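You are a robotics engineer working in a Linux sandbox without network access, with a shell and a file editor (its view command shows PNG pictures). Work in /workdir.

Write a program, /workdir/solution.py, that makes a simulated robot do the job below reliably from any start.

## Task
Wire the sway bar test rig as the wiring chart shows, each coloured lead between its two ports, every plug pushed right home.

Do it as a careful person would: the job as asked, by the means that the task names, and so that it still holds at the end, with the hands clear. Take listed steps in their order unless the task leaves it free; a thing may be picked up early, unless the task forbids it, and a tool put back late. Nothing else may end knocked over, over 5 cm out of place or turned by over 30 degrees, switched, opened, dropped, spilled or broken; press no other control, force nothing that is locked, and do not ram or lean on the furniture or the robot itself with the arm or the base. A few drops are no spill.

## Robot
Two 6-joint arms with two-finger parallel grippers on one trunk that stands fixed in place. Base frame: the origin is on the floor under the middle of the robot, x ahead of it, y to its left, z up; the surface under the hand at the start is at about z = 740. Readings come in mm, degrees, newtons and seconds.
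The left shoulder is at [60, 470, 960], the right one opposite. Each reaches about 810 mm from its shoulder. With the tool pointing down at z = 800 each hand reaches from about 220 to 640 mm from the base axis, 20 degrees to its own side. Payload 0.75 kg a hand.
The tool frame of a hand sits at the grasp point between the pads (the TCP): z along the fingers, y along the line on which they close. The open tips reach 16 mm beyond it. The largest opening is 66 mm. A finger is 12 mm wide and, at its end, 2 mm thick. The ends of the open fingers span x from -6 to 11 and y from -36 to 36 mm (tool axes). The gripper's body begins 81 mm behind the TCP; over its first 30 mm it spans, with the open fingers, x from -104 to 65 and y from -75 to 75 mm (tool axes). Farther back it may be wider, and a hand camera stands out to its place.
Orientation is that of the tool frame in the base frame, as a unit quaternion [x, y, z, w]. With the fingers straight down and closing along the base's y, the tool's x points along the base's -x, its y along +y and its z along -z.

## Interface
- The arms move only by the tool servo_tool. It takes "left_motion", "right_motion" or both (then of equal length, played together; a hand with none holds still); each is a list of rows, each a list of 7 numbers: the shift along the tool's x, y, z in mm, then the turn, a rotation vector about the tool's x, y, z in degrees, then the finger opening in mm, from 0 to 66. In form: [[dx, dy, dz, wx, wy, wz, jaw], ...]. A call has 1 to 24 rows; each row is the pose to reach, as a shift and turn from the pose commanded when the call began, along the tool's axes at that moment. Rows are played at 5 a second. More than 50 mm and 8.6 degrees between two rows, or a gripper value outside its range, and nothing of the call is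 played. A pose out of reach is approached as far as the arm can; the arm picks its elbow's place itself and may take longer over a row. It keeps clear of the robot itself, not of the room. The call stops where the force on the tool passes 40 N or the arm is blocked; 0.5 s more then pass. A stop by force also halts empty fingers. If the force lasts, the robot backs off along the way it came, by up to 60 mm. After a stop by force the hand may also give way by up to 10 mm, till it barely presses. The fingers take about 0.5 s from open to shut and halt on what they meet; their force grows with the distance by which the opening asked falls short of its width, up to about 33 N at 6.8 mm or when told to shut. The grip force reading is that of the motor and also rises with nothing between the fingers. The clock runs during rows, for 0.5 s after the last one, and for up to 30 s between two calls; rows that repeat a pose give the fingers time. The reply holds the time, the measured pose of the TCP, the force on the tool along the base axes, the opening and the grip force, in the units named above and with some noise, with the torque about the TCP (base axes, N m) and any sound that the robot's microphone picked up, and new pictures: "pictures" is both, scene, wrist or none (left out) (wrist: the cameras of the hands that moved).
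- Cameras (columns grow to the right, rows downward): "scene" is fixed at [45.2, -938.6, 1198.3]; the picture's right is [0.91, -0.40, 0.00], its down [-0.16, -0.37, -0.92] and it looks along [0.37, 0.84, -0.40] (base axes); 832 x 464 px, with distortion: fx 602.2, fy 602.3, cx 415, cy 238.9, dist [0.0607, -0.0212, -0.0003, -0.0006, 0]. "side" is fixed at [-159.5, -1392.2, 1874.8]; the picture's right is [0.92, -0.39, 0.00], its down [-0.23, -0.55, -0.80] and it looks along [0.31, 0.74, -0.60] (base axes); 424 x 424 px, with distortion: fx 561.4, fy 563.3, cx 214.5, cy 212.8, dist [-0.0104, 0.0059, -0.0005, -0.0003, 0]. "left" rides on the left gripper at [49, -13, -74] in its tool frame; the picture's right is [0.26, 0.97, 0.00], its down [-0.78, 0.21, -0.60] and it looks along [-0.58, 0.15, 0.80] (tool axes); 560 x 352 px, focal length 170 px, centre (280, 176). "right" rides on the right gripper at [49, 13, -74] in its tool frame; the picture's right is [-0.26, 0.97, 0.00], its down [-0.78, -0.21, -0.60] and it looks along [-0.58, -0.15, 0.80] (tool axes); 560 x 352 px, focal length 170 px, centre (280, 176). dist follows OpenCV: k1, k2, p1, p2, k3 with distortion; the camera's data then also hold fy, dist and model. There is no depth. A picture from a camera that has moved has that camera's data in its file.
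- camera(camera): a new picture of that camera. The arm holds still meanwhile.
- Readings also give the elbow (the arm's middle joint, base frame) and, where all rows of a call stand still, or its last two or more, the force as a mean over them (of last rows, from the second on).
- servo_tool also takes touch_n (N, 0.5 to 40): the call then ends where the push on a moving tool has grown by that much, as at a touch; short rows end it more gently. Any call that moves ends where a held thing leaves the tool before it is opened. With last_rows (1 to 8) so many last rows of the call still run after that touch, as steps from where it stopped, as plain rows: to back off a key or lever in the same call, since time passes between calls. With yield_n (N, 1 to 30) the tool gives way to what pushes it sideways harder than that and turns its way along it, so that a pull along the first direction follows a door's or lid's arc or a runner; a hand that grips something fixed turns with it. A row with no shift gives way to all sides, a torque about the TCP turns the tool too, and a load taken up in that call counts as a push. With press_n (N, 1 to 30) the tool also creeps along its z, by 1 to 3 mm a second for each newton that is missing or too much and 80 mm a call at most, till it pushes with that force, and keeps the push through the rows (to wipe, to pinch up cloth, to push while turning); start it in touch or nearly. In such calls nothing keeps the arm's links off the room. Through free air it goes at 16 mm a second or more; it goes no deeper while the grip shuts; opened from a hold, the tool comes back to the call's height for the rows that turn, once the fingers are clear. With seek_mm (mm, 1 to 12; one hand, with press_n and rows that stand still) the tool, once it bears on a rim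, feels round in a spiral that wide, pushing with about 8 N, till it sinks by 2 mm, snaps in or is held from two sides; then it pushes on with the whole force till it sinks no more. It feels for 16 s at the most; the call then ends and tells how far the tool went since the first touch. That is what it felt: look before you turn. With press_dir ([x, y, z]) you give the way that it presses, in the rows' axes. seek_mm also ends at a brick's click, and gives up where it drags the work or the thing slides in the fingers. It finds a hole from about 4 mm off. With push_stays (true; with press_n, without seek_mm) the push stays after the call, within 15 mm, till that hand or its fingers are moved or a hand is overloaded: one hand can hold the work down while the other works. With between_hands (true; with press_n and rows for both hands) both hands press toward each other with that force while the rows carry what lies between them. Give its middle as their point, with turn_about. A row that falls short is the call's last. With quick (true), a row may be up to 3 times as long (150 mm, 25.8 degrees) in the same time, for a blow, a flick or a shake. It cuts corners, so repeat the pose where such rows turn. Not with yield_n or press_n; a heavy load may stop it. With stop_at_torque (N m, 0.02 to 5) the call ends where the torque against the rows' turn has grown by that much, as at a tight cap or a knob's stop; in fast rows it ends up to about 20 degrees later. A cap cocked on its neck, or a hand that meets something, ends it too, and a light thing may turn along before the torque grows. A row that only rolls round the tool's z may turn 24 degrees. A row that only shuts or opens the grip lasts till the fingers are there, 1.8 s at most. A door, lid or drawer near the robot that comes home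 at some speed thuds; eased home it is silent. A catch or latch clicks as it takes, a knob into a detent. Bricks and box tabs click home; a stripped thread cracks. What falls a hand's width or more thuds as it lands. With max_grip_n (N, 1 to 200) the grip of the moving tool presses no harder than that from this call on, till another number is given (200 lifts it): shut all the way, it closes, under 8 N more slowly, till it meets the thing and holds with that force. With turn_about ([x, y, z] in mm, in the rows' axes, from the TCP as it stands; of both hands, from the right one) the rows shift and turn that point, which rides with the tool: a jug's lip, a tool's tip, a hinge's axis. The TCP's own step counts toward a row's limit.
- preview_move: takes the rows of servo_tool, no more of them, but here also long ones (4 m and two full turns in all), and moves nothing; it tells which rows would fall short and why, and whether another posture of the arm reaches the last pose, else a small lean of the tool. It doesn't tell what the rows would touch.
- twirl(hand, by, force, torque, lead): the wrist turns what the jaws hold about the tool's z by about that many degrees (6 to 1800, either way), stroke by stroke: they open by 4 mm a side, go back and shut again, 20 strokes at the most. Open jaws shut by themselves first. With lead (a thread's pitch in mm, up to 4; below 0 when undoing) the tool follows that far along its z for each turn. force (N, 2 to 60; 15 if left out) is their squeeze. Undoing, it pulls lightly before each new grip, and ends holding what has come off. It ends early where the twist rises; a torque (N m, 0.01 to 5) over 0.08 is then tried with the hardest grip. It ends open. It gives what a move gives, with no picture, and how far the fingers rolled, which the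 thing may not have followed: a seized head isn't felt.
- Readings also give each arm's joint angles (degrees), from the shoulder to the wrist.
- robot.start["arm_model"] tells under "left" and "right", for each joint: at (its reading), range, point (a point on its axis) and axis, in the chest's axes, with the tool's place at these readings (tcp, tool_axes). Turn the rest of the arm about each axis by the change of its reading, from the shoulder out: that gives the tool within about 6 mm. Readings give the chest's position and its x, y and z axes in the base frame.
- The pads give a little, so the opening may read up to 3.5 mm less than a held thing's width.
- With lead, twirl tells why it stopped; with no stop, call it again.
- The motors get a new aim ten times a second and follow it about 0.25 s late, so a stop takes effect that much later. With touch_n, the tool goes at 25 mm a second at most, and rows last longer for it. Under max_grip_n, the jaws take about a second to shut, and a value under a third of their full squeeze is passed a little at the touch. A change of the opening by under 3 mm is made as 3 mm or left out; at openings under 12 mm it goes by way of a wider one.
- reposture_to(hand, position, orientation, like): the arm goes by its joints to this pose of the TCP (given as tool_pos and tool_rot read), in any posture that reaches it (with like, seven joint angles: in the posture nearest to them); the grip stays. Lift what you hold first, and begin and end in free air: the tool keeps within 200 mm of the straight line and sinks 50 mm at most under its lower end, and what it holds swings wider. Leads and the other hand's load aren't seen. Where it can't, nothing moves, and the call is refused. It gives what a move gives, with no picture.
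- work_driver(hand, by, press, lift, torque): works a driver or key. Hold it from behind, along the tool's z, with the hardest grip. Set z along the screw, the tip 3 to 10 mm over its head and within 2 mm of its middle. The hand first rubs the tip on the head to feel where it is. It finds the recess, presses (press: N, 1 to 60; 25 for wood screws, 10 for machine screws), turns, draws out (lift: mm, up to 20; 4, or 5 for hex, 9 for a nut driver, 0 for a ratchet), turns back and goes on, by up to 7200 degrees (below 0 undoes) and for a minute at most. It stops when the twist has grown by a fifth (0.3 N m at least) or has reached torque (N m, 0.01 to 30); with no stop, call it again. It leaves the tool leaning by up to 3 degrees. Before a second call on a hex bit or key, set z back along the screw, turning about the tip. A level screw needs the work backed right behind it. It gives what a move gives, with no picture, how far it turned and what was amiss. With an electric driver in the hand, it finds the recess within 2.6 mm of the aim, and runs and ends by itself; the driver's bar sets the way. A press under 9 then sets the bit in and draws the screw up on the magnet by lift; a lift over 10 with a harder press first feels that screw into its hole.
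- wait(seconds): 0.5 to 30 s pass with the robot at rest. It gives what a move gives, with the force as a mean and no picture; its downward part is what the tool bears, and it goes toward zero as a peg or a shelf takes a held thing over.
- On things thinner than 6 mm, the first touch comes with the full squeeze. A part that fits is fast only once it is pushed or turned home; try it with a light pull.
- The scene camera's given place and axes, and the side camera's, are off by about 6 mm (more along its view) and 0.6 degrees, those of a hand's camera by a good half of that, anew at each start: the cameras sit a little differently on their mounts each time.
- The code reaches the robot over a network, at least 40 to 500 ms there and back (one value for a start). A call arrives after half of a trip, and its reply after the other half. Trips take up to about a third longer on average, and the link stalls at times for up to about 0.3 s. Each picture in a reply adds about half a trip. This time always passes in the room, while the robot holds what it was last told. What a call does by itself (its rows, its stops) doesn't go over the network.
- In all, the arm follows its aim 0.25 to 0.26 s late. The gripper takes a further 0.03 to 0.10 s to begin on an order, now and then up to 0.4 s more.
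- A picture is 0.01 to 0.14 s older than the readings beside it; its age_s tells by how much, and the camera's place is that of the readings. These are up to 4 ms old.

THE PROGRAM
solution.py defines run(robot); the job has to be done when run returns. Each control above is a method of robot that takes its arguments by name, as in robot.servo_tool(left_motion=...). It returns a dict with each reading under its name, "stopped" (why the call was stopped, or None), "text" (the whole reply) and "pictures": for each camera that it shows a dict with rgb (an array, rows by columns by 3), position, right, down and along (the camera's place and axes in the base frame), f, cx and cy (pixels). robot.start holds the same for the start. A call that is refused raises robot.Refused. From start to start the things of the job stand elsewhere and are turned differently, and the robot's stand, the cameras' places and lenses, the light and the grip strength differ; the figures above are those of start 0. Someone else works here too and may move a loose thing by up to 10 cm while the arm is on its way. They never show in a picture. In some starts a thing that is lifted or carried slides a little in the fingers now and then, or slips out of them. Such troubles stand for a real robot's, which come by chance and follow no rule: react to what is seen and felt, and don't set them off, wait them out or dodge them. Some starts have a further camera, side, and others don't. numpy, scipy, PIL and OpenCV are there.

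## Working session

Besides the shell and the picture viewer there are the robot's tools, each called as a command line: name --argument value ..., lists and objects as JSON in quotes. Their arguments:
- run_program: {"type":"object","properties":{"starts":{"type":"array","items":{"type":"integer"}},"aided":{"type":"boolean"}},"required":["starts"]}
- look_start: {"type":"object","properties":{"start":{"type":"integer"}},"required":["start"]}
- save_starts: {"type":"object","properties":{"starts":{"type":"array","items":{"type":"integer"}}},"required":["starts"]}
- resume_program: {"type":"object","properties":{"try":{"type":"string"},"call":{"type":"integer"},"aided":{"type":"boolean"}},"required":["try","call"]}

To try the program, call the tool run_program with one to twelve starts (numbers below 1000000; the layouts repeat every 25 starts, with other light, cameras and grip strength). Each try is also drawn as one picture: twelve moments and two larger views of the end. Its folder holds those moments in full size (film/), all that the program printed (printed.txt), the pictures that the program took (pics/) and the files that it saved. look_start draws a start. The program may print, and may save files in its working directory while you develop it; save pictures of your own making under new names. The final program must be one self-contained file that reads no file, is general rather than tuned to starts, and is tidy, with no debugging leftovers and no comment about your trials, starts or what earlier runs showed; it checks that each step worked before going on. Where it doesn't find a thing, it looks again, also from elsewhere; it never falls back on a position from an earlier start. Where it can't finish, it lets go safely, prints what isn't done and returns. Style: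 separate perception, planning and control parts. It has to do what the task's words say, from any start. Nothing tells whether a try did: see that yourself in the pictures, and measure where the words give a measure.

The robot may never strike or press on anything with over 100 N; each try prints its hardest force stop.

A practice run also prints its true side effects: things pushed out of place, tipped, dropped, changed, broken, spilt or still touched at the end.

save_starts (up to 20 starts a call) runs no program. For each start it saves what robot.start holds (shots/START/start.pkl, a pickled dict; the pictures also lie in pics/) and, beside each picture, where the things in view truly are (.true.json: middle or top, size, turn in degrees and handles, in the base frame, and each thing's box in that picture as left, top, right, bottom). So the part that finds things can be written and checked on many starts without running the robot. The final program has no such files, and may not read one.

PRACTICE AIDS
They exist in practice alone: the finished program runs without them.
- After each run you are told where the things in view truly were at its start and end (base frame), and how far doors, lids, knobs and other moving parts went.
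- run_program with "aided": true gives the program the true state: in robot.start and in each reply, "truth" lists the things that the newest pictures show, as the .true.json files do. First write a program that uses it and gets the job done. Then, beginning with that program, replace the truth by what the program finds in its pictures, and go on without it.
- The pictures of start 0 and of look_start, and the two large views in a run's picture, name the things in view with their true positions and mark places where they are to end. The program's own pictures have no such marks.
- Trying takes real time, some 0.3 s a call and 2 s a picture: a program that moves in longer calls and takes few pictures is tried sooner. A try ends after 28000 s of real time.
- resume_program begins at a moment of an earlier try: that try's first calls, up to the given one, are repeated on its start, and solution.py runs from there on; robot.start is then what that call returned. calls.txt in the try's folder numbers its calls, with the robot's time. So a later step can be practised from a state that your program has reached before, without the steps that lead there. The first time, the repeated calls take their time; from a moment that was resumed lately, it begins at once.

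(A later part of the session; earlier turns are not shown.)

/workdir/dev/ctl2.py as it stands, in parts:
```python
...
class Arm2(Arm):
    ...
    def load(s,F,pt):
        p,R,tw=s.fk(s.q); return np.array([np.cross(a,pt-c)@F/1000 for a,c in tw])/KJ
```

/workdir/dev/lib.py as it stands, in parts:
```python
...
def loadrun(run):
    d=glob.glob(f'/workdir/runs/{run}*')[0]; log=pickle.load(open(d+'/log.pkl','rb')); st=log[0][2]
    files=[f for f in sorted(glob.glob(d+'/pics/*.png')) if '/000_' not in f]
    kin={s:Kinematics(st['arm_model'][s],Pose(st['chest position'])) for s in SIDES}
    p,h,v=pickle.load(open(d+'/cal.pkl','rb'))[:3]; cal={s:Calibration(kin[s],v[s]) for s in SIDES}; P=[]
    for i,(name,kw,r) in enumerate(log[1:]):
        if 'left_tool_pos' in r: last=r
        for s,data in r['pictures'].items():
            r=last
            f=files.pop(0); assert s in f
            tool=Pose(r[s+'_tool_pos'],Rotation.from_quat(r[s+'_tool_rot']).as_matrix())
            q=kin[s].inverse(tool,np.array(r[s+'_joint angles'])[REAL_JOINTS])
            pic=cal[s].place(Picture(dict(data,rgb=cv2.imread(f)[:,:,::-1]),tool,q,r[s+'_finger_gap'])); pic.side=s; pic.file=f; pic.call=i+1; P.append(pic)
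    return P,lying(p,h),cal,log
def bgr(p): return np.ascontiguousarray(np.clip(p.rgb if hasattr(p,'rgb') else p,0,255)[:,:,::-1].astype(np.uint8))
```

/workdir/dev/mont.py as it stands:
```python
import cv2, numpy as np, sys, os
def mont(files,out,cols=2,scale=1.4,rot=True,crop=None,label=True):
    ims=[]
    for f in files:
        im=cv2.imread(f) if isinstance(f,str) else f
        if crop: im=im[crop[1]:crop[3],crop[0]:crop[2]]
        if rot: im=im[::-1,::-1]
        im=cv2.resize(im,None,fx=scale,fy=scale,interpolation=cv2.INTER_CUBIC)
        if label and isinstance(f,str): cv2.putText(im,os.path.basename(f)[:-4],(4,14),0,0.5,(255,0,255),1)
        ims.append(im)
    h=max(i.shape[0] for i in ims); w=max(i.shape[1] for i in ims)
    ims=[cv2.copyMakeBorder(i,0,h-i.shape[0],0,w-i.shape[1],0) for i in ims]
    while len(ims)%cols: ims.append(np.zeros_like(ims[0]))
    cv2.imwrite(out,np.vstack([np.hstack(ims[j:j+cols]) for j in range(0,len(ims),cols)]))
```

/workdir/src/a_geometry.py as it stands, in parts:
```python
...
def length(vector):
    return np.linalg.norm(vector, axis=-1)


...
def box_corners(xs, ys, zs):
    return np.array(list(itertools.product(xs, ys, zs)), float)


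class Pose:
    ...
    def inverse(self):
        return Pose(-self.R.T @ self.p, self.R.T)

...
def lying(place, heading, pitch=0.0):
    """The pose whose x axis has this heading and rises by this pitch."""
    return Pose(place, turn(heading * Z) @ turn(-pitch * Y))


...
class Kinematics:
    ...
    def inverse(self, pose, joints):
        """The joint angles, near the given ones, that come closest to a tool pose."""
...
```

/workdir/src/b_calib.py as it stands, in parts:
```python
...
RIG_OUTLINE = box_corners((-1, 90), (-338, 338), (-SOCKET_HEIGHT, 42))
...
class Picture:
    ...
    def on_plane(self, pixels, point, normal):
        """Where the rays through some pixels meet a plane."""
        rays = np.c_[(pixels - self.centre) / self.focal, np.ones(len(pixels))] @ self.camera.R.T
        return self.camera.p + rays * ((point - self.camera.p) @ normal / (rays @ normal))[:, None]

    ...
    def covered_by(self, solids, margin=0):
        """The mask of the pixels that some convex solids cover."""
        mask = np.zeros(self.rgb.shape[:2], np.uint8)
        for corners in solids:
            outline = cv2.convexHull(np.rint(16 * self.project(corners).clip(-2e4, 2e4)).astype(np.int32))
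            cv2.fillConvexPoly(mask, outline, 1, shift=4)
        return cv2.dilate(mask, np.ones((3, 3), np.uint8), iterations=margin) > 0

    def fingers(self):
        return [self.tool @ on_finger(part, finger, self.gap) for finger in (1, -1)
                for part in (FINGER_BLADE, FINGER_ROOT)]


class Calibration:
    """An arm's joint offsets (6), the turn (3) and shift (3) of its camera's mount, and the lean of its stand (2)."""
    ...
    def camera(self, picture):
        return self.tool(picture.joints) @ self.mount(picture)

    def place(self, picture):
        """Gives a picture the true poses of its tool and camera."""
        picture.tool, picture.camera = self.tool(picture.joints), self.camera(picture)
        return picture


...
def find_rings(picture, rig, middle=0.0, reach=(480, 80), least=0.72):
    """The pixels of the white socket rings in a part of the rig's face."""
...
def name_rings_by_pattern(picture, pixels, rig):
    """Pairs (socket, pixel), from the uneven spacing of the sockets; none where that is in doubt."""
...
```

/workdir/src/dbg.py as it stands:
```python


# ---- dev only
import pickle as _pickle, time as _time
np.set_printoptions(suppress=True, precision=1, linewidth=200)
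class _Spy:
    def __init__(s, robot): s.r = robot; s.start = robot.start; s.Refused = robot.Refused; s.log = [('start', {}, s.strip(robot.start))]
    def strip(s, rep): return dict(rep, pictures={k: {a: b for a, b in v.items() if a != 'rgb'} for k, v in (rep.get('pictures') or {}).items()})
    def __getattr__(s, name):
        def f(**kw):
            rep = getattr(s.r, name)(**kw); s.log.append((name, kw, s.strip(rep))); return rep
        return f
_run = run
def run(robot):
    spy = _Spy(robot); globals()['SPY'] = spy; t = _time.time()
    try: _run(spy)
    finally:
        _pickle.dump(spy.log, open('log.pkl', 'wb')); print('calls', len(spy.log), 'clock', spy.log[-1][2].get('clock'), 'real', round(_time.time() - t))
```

run_program --starts '[0,2,4,5,6,7,8,9,10,11]'

```text
start 0: the program ran to its end; ended at 107 s after 66 calls; force stops 0; side effects: none; picture: runs/011_start0/film.png
truly, at the start (base frame, mm): red test lead middle [307.0, 10.0, 743.0]; red plug middle [414.0, 90.0, 747.0], turned -65.0 degrees; red plug middle [437.0, 38.0, 747.0], turned -65.0 degrees; yellow test lead middle [324.0, 208.0, 743.0]; yellow plug middle [450.0, 249.0, 747.0], turned -84.0 degrees; yellow plug middle [456.0, 193.0, 747.0], turned -84.0 degrees; black test lead middle [353.0, -103.0, 744.0]; black plug middle [489.0, -122.0, 747.0], turned -109.0 degrees; black plug middle [460.0, -171.0, 747.0], turned -108.0 degrees; white test lead middle [291.0, -89.0, 744.0]; white plug middle [405.0, -30.0, 747.0], turned -72.0 degrees; white plug middle [426.0, -79.0, 747.0], turned -83.0 degrees; blue test lead middle [406.0, -517.0, 743.0]; blue plug middle [511.0, -435.0, 747.0], turned -64.0 degrees; blue plug middle [535.0, -486.0, 747.0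], turned -64.0 degrees; green test lead middle [364.0, -349.0, 743.0]
truly, at the end (base frame, mm): red test lead middle [307.0, 10.0, 743.0]; red plug middle [414.0, 90.0, 747.0], turned -65.0 degrees; red plug middle [437.0, 38.0, 747.0], turned -65.0 degrees; yellow test lead middle [324.0, 208.0, 743.0]; yellow plug middle [450.0, 249.0, 747.0], turned -84.0 degrees; yellow plug middle [456.0, 193.0, 747.0], turned -84.0 degrees; black test lead middle [353.0, -103.0, 744.0]; black plug middle [489.0, -122.0, 747.0], turned -109.0 degrees; black plug middle [460.0, -171.0, 747.0], turned -108.0 degrees; white test lead middle [291.0, -89.0, 744.0]; white plug middle [405.0, -30.0, 747.0], turned -72.0 degrees; white plug middle [426.0, -79.0, 747.0], turned -83.0 degrees; blue test lead middle [406.0, -517.0, 743.0]; blue plug middle [511.0, -435.0, 747.0], turned -64.0 degrees; blue plug middle [535.0, -486.0, 747.0], turned -64.0 degrees; green test lead middle [364.0, -349.0, 743.0]
0 10 7 10 11 7 
[543.9 -94.6 775.6] 0.4204901199295791
[0.74, -0.21, 0.13, -3.87, 1.44, 0.84, -0.17, -0.01, 0.02, 1.03, -3.11, -0.93, -0.04, -0.01]
[1.87, -0.31, -0.09, -3.63, -1.99, -0.9, 0.29, 0.16, -0.05, 4.16, 3.61, -1.16, 0.07, 0.2]
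3 10 7 6 2 5 5 5 9 10 10 12 8 9 3 6 6 7 6 10 
[542.1 -93.4 775.2] 0.6583565592185734
[0.56, 0.75, -0.35, -3.63, 1.32, 0.46, -0.07, -0.06, -0.37, 2.78, -2.32, -5.94, -0.15, -0.33]
[2.07, 0.32, -0.41, -3.68, -2.0, -1.1, 0.27, -0.16, 0.07, 5.68, 1.85, -2.59, 0.29, 0.18]
calls 67 clock 106.8 real 79

start 2: the program ran to its end; ended at 113 s after 66 calls; force stops 0; side effects: none; picture: runs/011_start2/film.png
truly, at the start (base frame, mm): red test lead middle [320.0, 57.0, 744.0]; red plug middle [443.0, 119.0, 747.0], turned -74.0 degrees; red plug middle [447.0, 66.0, 747.0], turned -73.0 degrees; yellow test lead middle [333.0, 138.0, 743.0]; yellow plug middle [434.0, 223.0, 747.0], turned -61.0 degrees; yellow plug middle [462.0, 175.0, 747.0], turned -61.0 degrees; black test lead middle [345.0, -65.0, 744.0]; black plug middle [464.0, -121.0, 747.0], turned -127.0 degrees; black plug middle [432.0, -166.0, 747.0], turned -128.0 degrees; white test lead middle [295.0, -9.0, 744.0]; white plug middle [417.0, 11.0, 747.0], turned -94.0 degrees; white plug middle [431.0, -22.0, 747.0], turned -88.0 degrees; blue test lead middle [347.0, -435.0, 743.0]; blue plug middle [477.0, -410.0, 747.0], turned -91.0 degrees; blue plug middle [476.0, -466.0, 747.0], turned -91.0 degrees; green test lead middle [384.0, -318.0, 743.0]
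truly, at the end (base frame, mm): red test lead middle [320.0, 57.0, 744.0]; red plug middle [443.0, 119.0, 747.0], turned -74.0 degrees; red plug middle [447.0, 66.0, 747.0], turned -73.0 degrees; yellow test lead middle [333.0, 138.0, 743.0]; yellow plug middle [434.0, 223.0, 747.0], turned -61.0 degrees; yellow plug middle [462.0, 175.0, 747.0], turned -61.0 degrees; black test lead middle [345.0, -65.0, 744.0]; black plug middle [464.0, -121.0, 747.0], turned -127.0 degrees; black plug middle [432.0, -166.0, 747.0], turned -128.0 degrees; white test lead middle [295.0, -9.0, 744.0]; white plug middle [417.0, 11.0, 747.0], turned -94.0 degrees; white plug middle [431.0, -22.0, 747.0], turned -88.0 degrees; blue test lead middle [347.0, -435.0, 743.0]; blue plug middle [477.0, -410.0, 747.0], turned -91.0 degrees; blue plug middle [476.0, -466.0, 747.0], turned -91.0 degrees; green test lead middle [384.0, -318.0, 743.0]
8 10 7 8 10 0 
[ 542.4 -106.9  775.5] -1.0984536663047226
[1.44, 0.86, -0.98, -3.06, -1.12, 2.07, -0.09, 0.04, -0.02, 1.65, -1.04, -1.75, 0.02, 0.01]
[-0.51, -0.01, -0.32, -0.19, 0.45, 1.97, -0.23, 0.21, 0.02, 0.2, 1.26, 1.71, 0.01, 0.15]
9 10 7 7 2 5 5 5 7 10 10 12 5 5 4 8 6 8 4 9 
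[ 541.5 -101.6  775.1] -0.2732131650669175
[1.18, 1.42, -0.77, -2.78, -1.0, 2.4, 0.0, 0.3, -0.1, 4.04, -1.6, -5.28, -0.3, -0.61]
[0.03, -0.15, -0.1, -0.74, 0.05, 1.72, -0.03, -0.07, 0.39, -0.08, 0.85, 4.29, 0.06, 0.28]
calls 67 clock 113.2 real 85

start 4: the program ran to its end; ended at 125 s after 66 calls; force stops 0; side effects: none; picture: runs/011_start4/film.png
truly, at the start (base frame, mm): red test lead middle [287.0, 100.0, 743.0]; red plug middle [424.0, 114.0, 747.0], turned -94.0 degrees; red plug middle [409.0, 71.0, 747.0], turned -89.0 degrees; yellow test lead middle [282.0, 197.0, 743.0]; yellow plug middle [408.0, 238.0, 747.0], turned -84.0 degrees; yellow plug middle [414.0, 182.0, 747.0], turned -84.0 degrees; black test lead middle [347.0, -104.0, 743.0]; black plug middle [477.0, -132.0, 747.0], turned -114.0 degrees; black plug middle [454.0, -183.0, 747.0], turned -114.0 degrees; white test lead middle [296.0, 22.0, 743.0]; white plug middle [426.0, -4.0, 747.0], turned -112.0 degrees; white plug middle [405.0, -52.0, 747.0], turned -116.0 degrees; blue test lead middle [318.0, -409.0, 743.0]; blue plug middle [449.0, -388.0, 747.0], turned -93.0 degrees; blue plug middle [446.0, -444.0, 747.0], turned -93.0 degrees; green test lead middle [305.0, -286.0, 743.0]
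truly, at the end (base frame, mm): red test lead middle [287.0, 100.0, 743.0]; red plug middle [424.0, 114.0, 747.0], turned -94.0 degrees; red plug middle [409.0, 71.0, 747.0], turned -89.0 degrees; yellow test lead middle [282.0, 197.0, 743.0]; yellow plug middle [408.0, 238.0, 747.0], turned -84.0 degrees; yellow plug middle [414.0, 182.0, 747.0], turned -84.0 degrees; black test lead middle [347.0, -104.0, 743.0]; black plug middle [477.0, -132.0, 747.0], turned -114.0 degrees; black plug middle [454.0, -183.0, 747.0], turned -114.0 degrees; white test lead middle [296.0, 22.0, 743.0]; white plug middle [426.0, -4.0, 747.0], turned -112.0 degrees; white plug middle [405.0, -52.0, 747.0], turned -116.0 degrees; blue test lead middle [318.0, -409.0, 743.0]; blue plug middle [449.0, -388.0, 747.0], turned -93.0 degrees; blue plug middle [446.0, -444.0, 747.0], turned -93.0 degrees; green test lead middle [305.0, -286.0, 743.0]
9 9 8 9 12 0 
[ 540.8 -105.   774.9] -0.7794017196734768
[0.09, 0.29, -0.32, 1.21, -1.12, 1.25, -0.44, -0.16, -0.01, 3.14, -1.53, -2.72, -0.06, -0.06]
[0.27, 0.2, -0.37, -2.7, 1.45, 2.66, -0.15, 0.0, 0.01, 0.93, 2.88, 0.29, 0.13, 0.02]
9 9 8 7 2 5 6 5 8 10 9 12 5 5 3 8 4 8 5 7 
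[ 538.7 -106.3  775.4] -0.510716483759528
[0.2, 0.3, -0.14, 1.29, -1.12, 1.16, -0.43, -0.03, -0.48, 3.75, -4.28, -4.5, -0.04, -0.24]
[0.39, -0.46, -0.06, -2.87, 1.37, 2.58, -0.16, -0.1, 0.08, -0.04, 1.01, -1.62, -0.16, 0.58]
calls 67 clock 125.1 real 89

start 5: the program ran to its end; ended at 114 s after 66 calls; force stops 0; side effects: none; picture: runs/011_start5/film.png
truly, at the start (base frame, mm): red test lead middle [291.0, 151.0, 744.0]; red plug middle [426.0, 123.0, 747.0], turned -112.0 degrees; red plug middle [394.0, 75.0, 747.0], turned -112.0 degrees; yellow test lead middle [268.0, 132.0, 744.0]; yellow plug middle [371.0, 224.0, 747.0], turned -57.0 degrees; yellow plug middle [391.0, 168.0, 747.0], turned -60.0 degrees; black test lead middle [335.0, -92.0, 743.0]; black plug middle [457.0, -144.0, 747.0], turned -121.0 degrees; black plug middle [425.0, -190.0, 747.0], turned -127.0 degrees; white test lead middle [282.0, -17.0, 744.0]; white plug middle [416.0, 2.0, 747.0], turned -97.0 degrees; white plug middle [406.0, -61.0, 747.0], turned -93.0 degrees; blue test lead middle [269.0, -368.0, 743.0]; blue plug middle [402.0, -385.0, 747.0], turned -112.0 degrees; blue plug middle [381.0, -436.0, 747.0], turned -112.0 degrees; green test lead middle [295.0, -275.0, 743.0]
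truly, at the end (base frame, mm): red test lead middle [291.0, 151.0, 744.0]; red plug middle [426.0, 123.0, 747.0], turned -112.0 degrees; red plug middle [394.0, 75.0, 747.0], turned -112.0 degrees; yellow test lead middle [268.0, 132.0, 744.0]; yellow plug middle [371.0, 224.0, 747.0], turned -57.0 degrees; yellow plug middle [391.0, 168.0, 747.0], turned -60.0 degrees; black test lead middle [335.0, -92.0, 743.0]; black plug middle [457.0, -144.0, 747.0], turned -121.0 degrees; black plug middle [425.0, -190.0, 747.0], turned -127.0 degrees; white test lead middle [282.0, -17.0, 744.0]; white plug middle [416.0, 2.0, 747.0], turned -97.0 degrees; white plug middle [406.0, -61.0, 747.0], turned -93.0 degrees; blue test lead middle [269.0, -368.0, 743.0]; blue plug middle [402.0, -385.0, 747.0], turned -112.0 degrees; blue plug middle [381.0, -436.0, 747.0], turned -112.0 degrees; green test lead middle [295.0, -275.0, 743.0]
6 9 9 6 9 6 
[ 541.6 -107.1  775.2] -0.3179239677824491
[-0.8, -0.21, 0.07, 3.88, -1.62, 3.22, -0.13, -0.06, -0.04, 0.62, -0.73, 1.75, -0.09, 0.04]
[1.39, 0.03, -0.12, -5.39, 0.28, -2.17, 0.15, 0.15, -0.07, 2.04, 5.32, -0.93, -0.05, 0.04]
9 9 9 6 2 5 6 7 8 10 6 12 9 6 4 8 6 8 5 7 
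[ 541.3 -108.3  775.2] -0.4398250827697983
[-0.73, 0.37, -0.15, 3.9, -1.65, 3.16, -0.23, 0.05, 0.01, 0.18, -0.11, 1.78, -0.53, -0.14]
[1.26, -0.08, 0.08, -5.62, 0.2, -1.67, 0.06, 0.21, -0.21, 1.15, 6.22, -2.85, -0.3, 0.11]
calls 67 clock 113.7 real 82

start 6: the program ran to its end; ended at 121 s after 66 calls; force stops 0; side effects: none; picture: runs/011_start6/film.png
truly, at the start (base frame, mm): red test lead middle [321.0, 58.0, 744.0]; red plug middle [451.0, 92.0, 747.0], turned -87.0 degrees; red plug middle [450.0, 36.0, 747.0], turned -90.0 degrees; yellow test lead middle [321.0, 234.0, 743.0]; yellow plug middle [451.0, 206.0, 747.0], turned -114.0 degrees; yellow plug middle [428.0, 155.0, 747.0], turned -114.0 degrees; black test lead middle [333.0, -218.0, 743.0]; black plug middle [449.0, -153.0, 747.0], turned -73.0 degrees; black plug middle [466.0, -207.0, 747.0], turned -73.0 degrees; white test lead middle [299.0, -9.0, 744.0]; white plug middle [424.0, -3.0, 747.0], turned -101.0 degrees; white plug middle [429.0, -54.0, 747.0], turned -98.0 degrees; blue test lead middle [328.0, -510.0, 743.0]; blue plug middle [420.0, -415.0, 747.0], turned -56.0 degrees; blue plug middle [451.0, -461.0, 747.0], turned -56.0 degrees; green test lead middle [367.0, -353.0, 743.0]
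truly, at the end (base frame, mm): red test lead middle [321.0, 58.0, 744.0]; red plug middle [451.0, 92.0, 747.0], turned -87.0 degrees; red plug middle [450.0, 36.0, 747.0], turned -90.0 degrees; yellow test lead middle [321.0, 234.0, 743.0]; yellow plug middle [451.0, 206.0, 747.0], turned -114.0 degrees; yellow plug middle [428.0, 155.0, 747.0], turned -114.0 degrees; black test lead middle [333.0, -218.0, 743.0]; black plug middle [449.0, -153.0, 747.0], turned -73.0 degrees; black plug middle [466.0, -207.0, 747.0], turned -73.0 degrees; white test lead middle [299.0, -9.0, 744.0]; white plug middle [424.0, -3.0, 747.0], turned -101.0 degrees; white plug middle [429.0, -54.0, 747.0], turned -98.0 degrees; blue test lead middle [328.0, -510.0, 743.0]; blue plug middle [420.0, -415.0, 747.0], turned -56.0 degrees; blue plug middle [451.0, -461.0, 747.0], turned -56.0 degrees; green test lead middle [367.0, -353.0, 743.0]
0 8 6 6 8 6 
[547.7 -93.1 775.1] 0.9470024932748871
[-1.03, 0.41, -0.16, -0.66, 1.05, -1.26, -0.1, -0.02, 0.04, -0.13, -1.4, -0.46, 0.01, -0.03]
[1.29, -0.5, 0.37, -1.83, -3.2, -3.42, 0.01, 0.06, -0.08, 1.91, 2.89, -0.98, 0.1, 0.06]
2 8 6 6 2 5 4 7 8 10 6 10 6 4 1 9 7 8 5 9 
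[542.2 -95.2 774.9] 0.6013103981617749
[-0.39, 0.38, -0.01, -0.63, 0.86, -0.88, -0.41, 0.51, 0.15, -1.79, 0.8, -1.08, -0.06, -0.15]
[1.39, -0.38, 0.56, -1.94, -3.08, -3.03, -0.32, 0.18, 0.27, 1.7, 3.64, -7.21, -0.15, 0.1]
calls 67 clock 120.5 real 84

start 7: the program ran to its end; ended at 101 s after 66 calls; force stops 0; side effects: none; picture: runs/011_start7/film.png
truly, at the start (base frame, mm): red test lead middle [364.0, 108.0, 743.0]; red plug middle [495.0, 131.0, 747.0], turned -92.0 degrees; red plug middle [493.0, 75.0, 747.0], turned -92.0 degrees; yellow test lead middle [369.0, 245.0, 743.0]; yellow plug middle [496.0, 284.0, 747.0], turned -85.0 degrees; yellow plug middle [501.0, 229.0, 747.0], turned -85.0 degrees; black test lead middle [319.0, -170.0, 758.0]; black plug middle [449.0, -164.0, 747.0], turned -175.0 degrees; black plug middle [438.0, -221.0, 747.0], turned -63.0 degrees; white test lead middle [329.0, -106.0, 743.0]; white plug middle [443.0, -41.0, 747.0], turned -74.0 degrees; white plug middle [462.0, -94.0, 747.0], turned -76.0 degrees; blue test lead middle [351.0, -456.0, 743.0]; blue plug middle [467.0, -393.0, 747.0], turned -74.0 degrees; blue plug middle [483.0, -447.0, 747.0], turned -74.0 degrees; green test lead middle [373.0, -343.0, 743.0]
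truly, at the end (base frame, mm): red test lead middle [364.0, 108.0, 743.0]; red plug middle [495.0, 131.0, 747.0], turned -92.0 degrees; red plug middle [493.0, 75.0, 747.0], turned -92.0 degrees; yellow test lead middle [369.0, 245.0, 743.0]; yellow plug middle [496.0, 284.0, 747.0], turned -85.0 degrees; yellow plug middle [501.0, 229.0, 747.0], turned -85.0 degrees; black test lead middle [319.0, -170.0, 758.0]; black plug middle [449.0, -164.0, 747.0], turned -175.0 degrees; black plug middle [438.0, -221.0, 747.0], turned -63.0 degrees; white test lead middle [329.0, -106.0, 743.0]; white plug middle [443.0, -41.0, 747.0], turned -74.0 degrees; white plug middle [462.0, -94.0, 747.0], turned -76.0 degrees; blue test lead middle [351.0, -456.0, 743.0]; blue plug middle [467.0, -393.0, 747.0], turned -74.0 degrees; blue plug middle [483.0, -447.0, 747.0], turned -74.0 degrees; green test lead middle [373.0, -343.0, 743.0]
6 8 7 8 10 5 
[ 541.7 -103.7  776.4] -0.32880207046393634
[-0.14, -0.23, -0.27, 1.73, -1.11, 0.6, 0.12, 0.47, 0.0, 1.7, -1.21, 0.97, -0.03, 0.32]
[-0.17, 0.41, -0.03, -1.3, -0.01, 0.03, -0.05, 0.09, -0.02, 1.2, 1.55, 1.81, 0.1, 0.14]
8 8 7 6 2 5 6 7 7 9 10 12 7 7 4 8 6 9 4 9 
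[ 541.7 -105.   776.2] -0.428674861273704
[-0.14, -0.08, -0.39, 1.75, -1.14, 0.69, 0.07, 0.67, 0.21, 1.12, -1.33, 0.47, -0.13, 0.29]
[-0.18, 0.17, 0.25, -1.14, -0.07, 0.53, -0.14, 0.47, -0.42, 1.58, 1.4, 3.27, -0.08, -0.36]
calls 67 clock 101.0 real 77

start 8: the program ran to its end; ended at 106 s after 66 calls; force stops 0; side effects: none; picture: runs/011_start8/film.png
truly, at the start (base frame, mm): red test lead middle [378.0, 170.0, 744.0]; red plug middle [506.0, 127.0, 747.0], turned -121.0 degrees; red plug middle [469.0, 75.0, 747.0], turned -120.0 degrees; yellow test lead middle [359.0, 188.0, 744.0]; yellow plug middle [470.0, 256.0, 747.0], turned -76.0 degrees; yellow plug middle [494.0, 203.0, 747.0], turned -70.0 degrees; black test lead middle [339.0, -185.0, 743.0]; black plug middle [448.0, -109.0, 747.0], turned -67.0 degrees; black plug middle [470.0, -161.0, 747.0], turned -67.0 degrees; white test lead middle [339.0, -52.0, 743.0]; white plug middle [452.0, 17.0, 747.0], turned -71.0 degrees; white plug middle [470.0, -36.0, 747.0], turned -71.0 degrees; blue test lead middle [270.0, -432.0, 744.0]; blue plug middle [382.0, -364.0, 747.0], turned -75.0 degrees; blue plug middle [408.0, -434.0, 747.0], turned -80.0 degrees; green test lead middle [344.0, -382.0, 743.0]
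truly, at the end (base frame, mm): red test lead middle [378.0, 170.0, 744.0]; red plug middle [506.0, 127.0, 747.0], turned -121.0 degrees; red plug middle [469.0, 75.0, 747.0], turned -120.0 degrees; yellow test lead middle [359.0, 188.0, 744.0]; yellow plug middle [470.0, 256.0, 747.0], turned -76.0 degrees; yellow plug middle [494.0, 203.0, 747.0], turned -70.0 degrees; black test lead middle [339.0, -185.0, 743.0]; black plug middle [448.0, -109.0, 747.0], turned -67.0 degrees; black plug middle [470.0, -161.0, 747.0], turned -67.0 degrees; white test lead middle [339.0, -52.0, 743.0]; white plug middle [452.0, 17.0, 747.0], turned -71.0 degrees; white plug middle [470.0, -36.0, 747.0], turned -71.0 degrees; blue test lead middle [270.0, -432.0, 744.0]; blue plug middle [382.0, -364.0, 747.0], turned -75.0 degrees; blue plug middle [408.0, -434.0, 747.0], turned -80.0 degrees; green test lead middle [344.0, -382.0, 743.0]
7 8 7 10 12 5 
[540.2 -98.8 775.6] 0.4352516833452564
[-0.86, -0.46, 0.34, 1.93, 0.38, -0.11, -0.29, 0.03, -0.03, 2.22, 1.58, -0.53, 0.0, 0.06]
[0.8, -0.2, -0.15, -1.48, -0.08, 2.36, -0.15, 0.27, 0.04, 0.53, -0.33, 1.07, -0.05, 0.14]
7 8 7 6 2 5 5 7 7 10 10 12 5 5 4 8 5 8 5 9 
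[540.8 -99.  776.6] 0.23926523702272745
[-0.84, -0.59, 0.27, 1.94, 0.39, -0.51, -0.26, -0.11, -0.26, 1.47, 2.32, -0.36, 0.1, 0.17]
[0.78, -0.26, -0.14, -1.58, -0.04, 2.56, -0.13, -0.06, 0.13, 1.12, 0.94, 0.62, -0.21, 0.16]
calls 67 clock 105.5 real 79

start 9: the program ran to its end; ended at 101 s after 66 calls; force stops 0; side effects: none; picture: runs/011_start9/film.png
truly, at the start (base frame, mm): red test lead middle [376.0, 113.0, 743.0]; red plug middle [505.0, 83.0, 747.0], turned -115.0 degrees; red plug middle [481.0, 32.0, 747.0], turned -117.0 degrees; yellow test lead middle [320.0, 209.0, 743.0]; yellow plug middle [461.0, 188.0, 747.0], turned -107.0 degrees; yellow plug middle [428.0, 168.0, 747.0], turned -92.0 degrees; black test lead middle [371.0, -179.0, 743.0]; black plug middle [501.0, -153.0, 747.0], turned -91.0 degrees; black plug middle [500.0, -209.0, 747.0], turned -91.0 degrees; white test lead middle [372.0, -19.0, 743.0]; white plug middle [505.0, -26.0, 747.0], turned -105.0 degrees; white plug middle [490.0, -80.0, 747.0], turned -106.0 degrees; blue test lead middle [336.0, -452.0, 744.0]; blue plug middle [463.0, -411.0, 747.0], turned -83.0 degrees; blue plug middle [467.0, -467.0, 747.0], turned -87.0 degrees; green test lead middle [329.0, -372.0, 743.0]
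truly, at the end (base frame, mm): red test lead middle [376.0, 113.0, 743.0]; red plug middle [505.0, 83.0, 747.0], turned -115.0 degrees; red plug middle [481.0, 32.0, 747.0], turned -117.0 degrees; yellow test lead middle [320.0, 209.0, 743.0]; yellow plug middle [461.0, 188.0, 747.0], turned -107.0 degrees; yellow plug middle [428.0, 168.0, 747.0], turned -92.0 degrees; black test lead middle [371.0, -179.0, 743.0]; black plug middle [501.0, -153.0, 747.0], turned -91.0 degrees; black plug middle [500.0, -209.0, 747.0], turned -91.0 degrees; white test lead middle [372.0, -19.0, 743.0]; white plug middle [505.0, -26.0, 747.0], turned -105.0 degrees; white plug middle [490.0, -80.0, 747.0], turned -106.0 degrees; blue test lead middle [336.0, -452.0, 744.0]; blue plug middle [463.0, -411.0, 747.0], turned -83.0 degrees; blue plug middle [467.0, -467.0, 747.0], turned -87.0 degrees; green test lead middle [329.0, -372.0, 743.0]
8 9 7 0 0 5 
[544.4 -95.1 774.5] 0.3675601383034483
[-0.17, 0.97, -0.17, -0.65, -0.68, 0.54, -0.11, -0.2, 0.0, -1.01, -0.55, -0.08, 0.03, -0.17]
[-1.64, 1.5, -0.5, 1.34, 1.15, 2.63, 0.04, 0.0, 0.03, 0.0, 0.41, 0.11, -0.02, 0.01]
8 9 7 7 2 5 5 6 8 10 4 6 5 0 0 3 0 0 5 8 
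[ 536.9 -103.9  772. ] -0.4494775622295368
[0.74, 0.83, -0.0, -0.68, -0.87, 0.85, -0.34, -0.15, 0.23, 0.85, -1.77, 4.56, 0.0, -0.4]
[-2.27, 0.13, 0.5, 4.93, 2.19, 0.44, -0.13, 0.07, 0.06, -3.24, 1.91, -0.01, 0.03, -0.33]
calls 67 clock 101.0 real 76

start 10: the program ran to its end; ended at 104 s after 66 calls; force stops 0; side effects: none; picture: runs/011_start10/film.png
truly, at the start (base frame, mm): red test lead middle [322.0, 40.0, 743.0]; red plug middle [432.0, 114.0, 747.0], turned -68.0 degrees; red plug middle [453.0, 62.0, 747.0], turned -68.0 degrees; yellow test lead middle [314.0, 291.0, 743.0]; yellow plug middle [443.0, 260.0, 747.0], turned -116.0 degrees; yellow plug middle [419.0, 210.0, 747.0], turned -116.0 degrees; black test lead middle [290.0, -113.0, 743.0]; black plug middle [420.0, -136.0, 747.0], turned -115.0 degrees; black plug middle [398.0, -190.0, 747.0], turned -111.0 degrees; white test lead middle [383.0, -139.0, 744.0]; white plug middle [497.0, -71.0, 747.0], turned -72.0 degrees; white plug middle [513.0, -124.0, 747.0], turned -71.0 degrees; blue test lead middle [375.0, -529.0, 743.0]; blue plug middle [466.0, -431.0, 747.0], turned -55.0 degrees; blue plug middle [498.0, -477.0, 747.0], turned -55.0 degrees; green test lead middle [359.0, -293.0, 743.0]
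truly, at the end (base frame, mm): red test lead middle [322.0, 40.0, 743.0]; red plug middle [432.0, 114.0, 747.0], turned -68.0 degrees; red plug middle [453.0, 62.0, 747.0], turned -68.0 degrees; yellow test lead middle [314.0, 291.0, 743.0]; yellow plug middle [443.0, 260.0, 747.0], turned -116.0 degrees; yellow plug middle [419.0, 210.0, 747.0], turned -116.0 degrees; black test lead middle [290.0, -113.0, 743.0]; black plug middle [420.0, -136.0, 747.0], turned -115.0 degrees; black plug middle [398.0, -190.0, 747.0], turned -111.0 degrees; white test lead middle [383.0, -139.0, 744.0]; white plug middle [497.0, -71.0, 747.0], turned -72.0 degrees; white plug middle [513.0, -124.0, 747.0], turned -71.0 degrees; blue test lead middle [375.0, -529.0, 743.0]; blue plug middle [466.0, -431.0, 747.0], turned -55.0 degrees; blue plug middle [498.0, -477.0, 747.0], turned -55.0 degrees; green test lead middle [359.0, -293.0, 743.0]
10 11 7 6 9 6 
[ 543.8 -105.1  775.1] -0.6786185261531946
[1.75, 0.6, -0.53, -4.38, -1.9, 1.65, 0.3, 0.03, -0.0, 2.68, -2.49, -0.84, -0.06, 0.12]
[0.24, 0.47, -0.45, -2.65, 0.73, -4.7, 0.22, -0.02, -0.05, 0.18, 0.28, -0.47, -0.11, -0.07]
10 11 7 7 2 5 5 6 8 10 6 10 7 5 4 7 4 9 5 8 
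[ 540.2 -102.3  773.9] -0.43992878303002664
[1.94, 0.79, -0.16, -4.29, -1.89, 1.5, 0.37, 0.19, -0.59, 4.21, -1.9, -2.28, -0.2, -0.31]
[0.7, 0.63, -0.37, -2.71, 0.66, -4.7, 0.26, 0.04, 0.05, 0.93, -0.52, -0.72, 0.05, -0.12]
calls 67 clock 104.4 real 79

start 11: the program ran to its end; ended at 108 s after 66 calls; force stops 0; side effects: none; picture: runs/011_start11/film.png
truly, at the start (base frame, mm): red test lead middle [378.0, 42.0, 744.0]; red plug middle [502.0, 81.0, 747.0], turned -87.0 degrees; red plug middle [505.0, 25.0, 747.0], turned -87.0 degrees; yellow test lead middle [298.0, 105.0, 743.0]; yellow plug middle [428.0, 131.0, 747.0], turned -90.0 degrees; yellow plug middle [428.0, 75.0, 747.0], turned -90.0 degrees; black test lead middle [324.0, -92.0, 743.0]; black plug middle [446.0, -144.0, 747.0], turned -125.0 degrees; black plug middle [414.0, -190.0, 747.0], turned -125.0 degrees; white test lead middle [284.0, 20.0, 743.0]; white plug middle [417.0, 19.0, 747.0], turned -102.0 degrees; white plug middle [405.0, -36.0, 747.0], turned -102.0 degrees; blue test lead middle [403.0, -484.0, 743.0]; blue plug middle [508.0, -403.0, 747.0], turned -65.0 degrees; blue plug middle [532.0, -453.0, 747.0], turned -65.0 degrees; green test lead middle [310.0, -310.0, 743.0]
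truly, at the end (base frame, mm): red test lead middle [378.0, 42.0, 744.0]; red plug middle [502.0, 81.0, 747.0], turned -87.0 degrees; red plug middle [505.0, 25.0, 747.0], turned -87.0 degrees; yellow test lead middle [298.0, 105.0, 743.0]; yellow plug middle [428.0, 131.0, 747.0], turned -90.0 degrees; yellow plug middle [428.0, 75.0, 747.0], turned -90.0 degrees; black test lead middle [324.0, -92.0, 743.0]; black plug middle [446.0, -144.0, 747.0], turned -125.0 degrees; black plug middle [414.0, -190.0, 747.0], turned -125.0 degrees; white test lead middle [284.0, 20.0, 743.0]; white plug middle [417.0, 19.0, 747.0], turned -102.0 degrees; white plug middle [405.0, -36.0, 747.0], turned -102.0 degrees; blue test lead middle [403.0, -484.0, 743.0]; blue plug middle [508.0, -403.0, 747.0], turned -65.0 degrees; blue plug middle [532.0, -453.0, 747.0], turned -65.0 degrees; green test lead middle [310.0, -310.0, 743.0]
7 9 7 6 9 0 
[ 537.2 -105.1  775.1] -0.9647700087674268
[0.68, 0.64, -0.63, 0.18, -1.77, -1.29, 0.15, -0.02, 0.01, 1.32, 0.72, 2.59, -0.08, 0.14]
[-1.59, -0.83, 1.11, 3.46, -0.22, -3.75, 0.07, -0.13, -0.03, -0.63, -1.46, -0.47, 0.0, -0.09]
9 9 7 6 2 4 6 6 8 10 6 9 4 7 7 11 5 10 6 10 
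[ 542.9 -104.8  774. ] -0.6090941888684513
[0.43, 0.52, -0.59, 0.14, -1.93, -1.24, -0.15, 0.27, 0.02, -0.03, -0.77, 6.47, -0.13, 0.01]
[-1.59, 0.02, 0.59, 3.18, -0.16, -3.73, -0.37, -0.11, 0.08, -2.45, -3.94, 1.19, -0.03, -0.51]
calls 67 clock 107.6 real 78
```

```bash
cd /workdir/dev
cat > t1.py <<'E'
from lib import *
P,rig,cal,log=loadrun('011_start9')
rig0=lying((550,-80,775),0); ims=[]
for p in P[3:6]:
    Calibration(cal[p.side].kinematics).place(p); r=find_rings(p,rig0); print((rig0.inverse()@p.on_plane(r,rig0.p,X))[:,1:].round().tolist(),[k for k,_ in name_rings_by_pattern(p,r,rig0)])
    im=bgr(p); [cv2.circle(im,tuple(int(a+.5) for a in q),8,(255,0,255),1) for q in r]; ims.append(im)
mont(ims,'/workdir/pics/a.png',3,1.1)
E
python t1.py
```

```text
[[247.0, -23.0], [-71.0, 4.0], [-120.0, 7.0], [-167.0, 11.0]] []
[[233.0, -13.0], [175.0, -9.0], [120.0, -7.0], [-23.0, 4.0], [-70.0, 7.0], [-116.0, 10.0]] []
[[101.0, 9.0], [53.0, 12.0], [-28.0, 15.0], [-72.0, 17.0], [-114.0, 19.0]] [np.int64(4), np.int64(5), np.int64(6), np.int64(7), np.int64(8)]
```

View /workdir/pics/a.png

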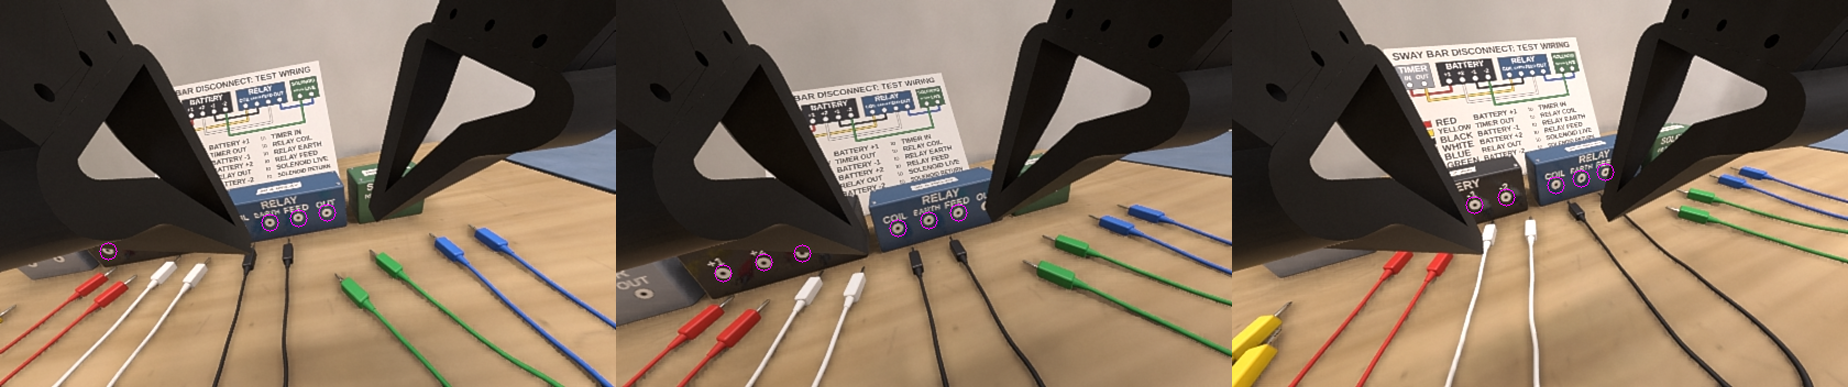

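```bash
cd /workdir/dev; cat >> lib.py <<'E'
def truth(i):
    T={}
    for f in glob.glob(f'/workdir/shots/{i}/pics/*.true.json'):
        for t in json.load(open(f))['things']:
            if t['name'].endswith('plug'):
                h=(t['yaw']+90+180)%360-180; T[tuple(t['centre'])]=(t['name'].split()[0],lying(t['centre'],h),t['tilt'])
    return list(T.values())
RUNS=[(i,'011_start%d'%i if i!=1 else None) for i in (0,2,4,5,6,7,8,10,11)]+[(3,'010_start3')]
E
sed -i "s|d=glob.glob(f'/workdir/runs/{run}\*')\[0\]|d=sorted(glob.glob(f'/workdir/runs/{run}*'))[0]|" lib.py
cat > t2.py <<'E'
from lib import *
W=900; im=np.full((W,2*W,3),128,np.uint8); col=dict(red=(0,0,255),yellow=(0,255,255),green=(0,200,0),blue=(255,0,0),white=(255,255,255),black=(0,0,0),table=(0,110,200))
rng=np.random.default_rng(0)
def feat(c): l=np.log(c+4); return np.stack([l[...,0]-l[...,1],l[...,2]-l[...,1],np.log(c.mean(-1)+4)],-1)
S={k:[] for k in col}
for i,run in RUNS:
    P,rig,cal,log=loadrun(run); T=truth(i); tabs=[]
    for p in P[-9:-3]+P[6:20:3]:
        hid=p.covered_by(p.fingers()+[rig@RIG_OUTLINE],3); 
        v,u=np.mgrid[:352,:560]; G=p.on_plane(np.c_[u.ravel(),v.ravel()].astype(float),740*Z,Z).reshape(352,560,3); ok=~hid&(G[...,0]>250)&(G[...,0]<540)&(G[...,1]>-540)&(G[...,1]<330)
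        f=feat(cv2.GaussianBlur(p.rgb,(0,0),.7)); t=np.median(f[ok],0); tabs.append(t); f=f-t
        near=p.covered_by([pose@box_corners((-300,40),(-40,40),(-8,8)) for _,pose,_ in T]); x=f[ok&~near&(G[...,1]>-230)]
        if len(x): S['table'].append(x[rng.integers(len(x),size=100)])
        for c,pose,_ in T:
            m=p.covered_by([pose@box_corners((-12,8),(-4,4),(-4,4))])&~hid
            if m.sum()>20 and length(p.camera.p-pose.p)<300: x=f[m]; S[c].append(x[rng.integers(len(x),size=20)])
    print(i,np.array(tabs)[[0,1,2,4]].round(2).tolist())
for c,x in S.items():
    if not x: continue
    x=np.vstack(x); print(c,np.percentile(x,[2,50,98],axis=0).T.round(2).tolist())
    for a,b,l in x:
        cv2.circle(im,(int(W*.4+a*300),int(W*.4-b*250)),1,col[c],-1); cv2.circle(im,(int(W*1.55+b*250),int(W*.3-l*300)),1,col[c],-1)
cv2.imwrite('/workdir/pics/a.png',cv2.resize(im,None,fx=.7,fy=.7,interpolation=cv2.INTER_AREA))
E
python t2.py
```

```text
0 [[0.1899999976158142, -0.33000001311302185, 4.860000133514404], [0.1899999976158142, -0.33000001311302185, 4.860000133514404], [0.20000000298023224, -0.3499999940395355, 4.96999979019165], [0.20000000298023224, -0.3499999940395355, 4.900000095367432]]
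2 [[0.1899999976158142, -0.3199999928474426, 5.150000095367432], [0.1899999976158142, -0.3199999928474426, 5.139999866485596], [0.11999999731779099, -0.2800000011920929, 5.130000114440918], [0.12999999523162842, -0.28999999165534973, 5.099999904632568]]
4 [[0.11999999731779099, -0.30000001192092896, 5.050000190734863], [0.10999999940395355, -0.28999999165534973, 5.039999961853027], [0.17000000178813934, -0.3199999928474426, 4.840000152587891], [0.17000000178813934, -0.3199999928474426, 4.849999904632568]]
5 [[0.17000000178813934, -0.25999999046325684, 4.929999828338623], [0.17000000178813934, -0.25, 4.949999809265137], [0.1599999964237213, -0.25999999046325684, 4.880000114440918], [0.17000000178813934, -0.27000001072883606, 4.920000076293945]]
6 [[0.14000000059604645, -0.2800000011920929, 5.010000228881836], [0.14000000059604645, -0.2800000011920929, 4.989999771118164], [0.15000000596046448, -0.3100000023841858, 5.039999961853027], [0.1599999964237213, -0.3100000023841858, 5.090000152587891]]
7 [[0.1899999976158142, -0.3400000035762787, 5.019999980926514], [0.1899999976158142, -0.3400000035762787, 5.050000190734863], [0.18000000715255737, -0.3400000035762787, 4.929999828338623], [0.18000000715255737, -0.3400000035762787, 4.880000114440918]]
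8 [[0.15000000596046448, -0.2800000011920929, 5.090000152587891], [0.1599999964237213, -0.2800000011920929, 5.010000228881836], [0.1599999964237213, -0.2800000011920929, 5.059999942779541], [0.1599999964237213, -0.28999999165534973, 5.090000152587891]]
10 [[0.12999999523162842, -0.25, 5.110000133514404], [0.12999999523162842, -0.25999999046325684, 5.059999942779541], [0.10000000149011612, -0.23999999463558197, 5.130000114440918], [0.10000000149011612, -0.23999999463558197, 5.119999885559082]]
11 [[0.14000000059604645, -0.23999999463558197, 5.0], [0.14000000059604645, -0.23999999463558197, 5.059999942779541], [0.14000000059604645, -0.23999999463558197, 4.929999828338623], [0.14000000059604645, -0.23999999463558197, 5.039999961853027]]
3 [[0.17000000178813934, -0.27000001072883606, 4.989999771118164], [0.17000000178813934, -0.27000001072883606, 4.860000133514404], [0.15000000596046448, -0.25999999046325684, 4.820000171661377], [0.1599999964237213, -0.25999999046325684, 4.900000095367432]]
red [[0.1, 0.89, 1.2], [-0.12, 0.15, 0.24], [-1.1, -0.32, 0.03]]
yellow [[-0.12, 0.0, 0.1], [-1.73, -0.89, -0.01], [-0.63, 0.05, 0.31]]
blue [[-0.78, -0.6, 0.02], [0.01, 0.81, 0.91], [-0.97, -0.11, 0.12]]
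white [[-0.18, -0.12, 0.01], [0.01, 0.23, 0.3], [-0.36, 0.4, 0.71]]
black [[-0.15, -0.11, 0.03], [-0.02, 0.25, 0.31], [-1.66, -0.91, -0.07]]
table [[-0.03, 0.0, 0.04], [-0.04, -0.01, 0.05], [-0.32, -0.01, 0.24]]
```

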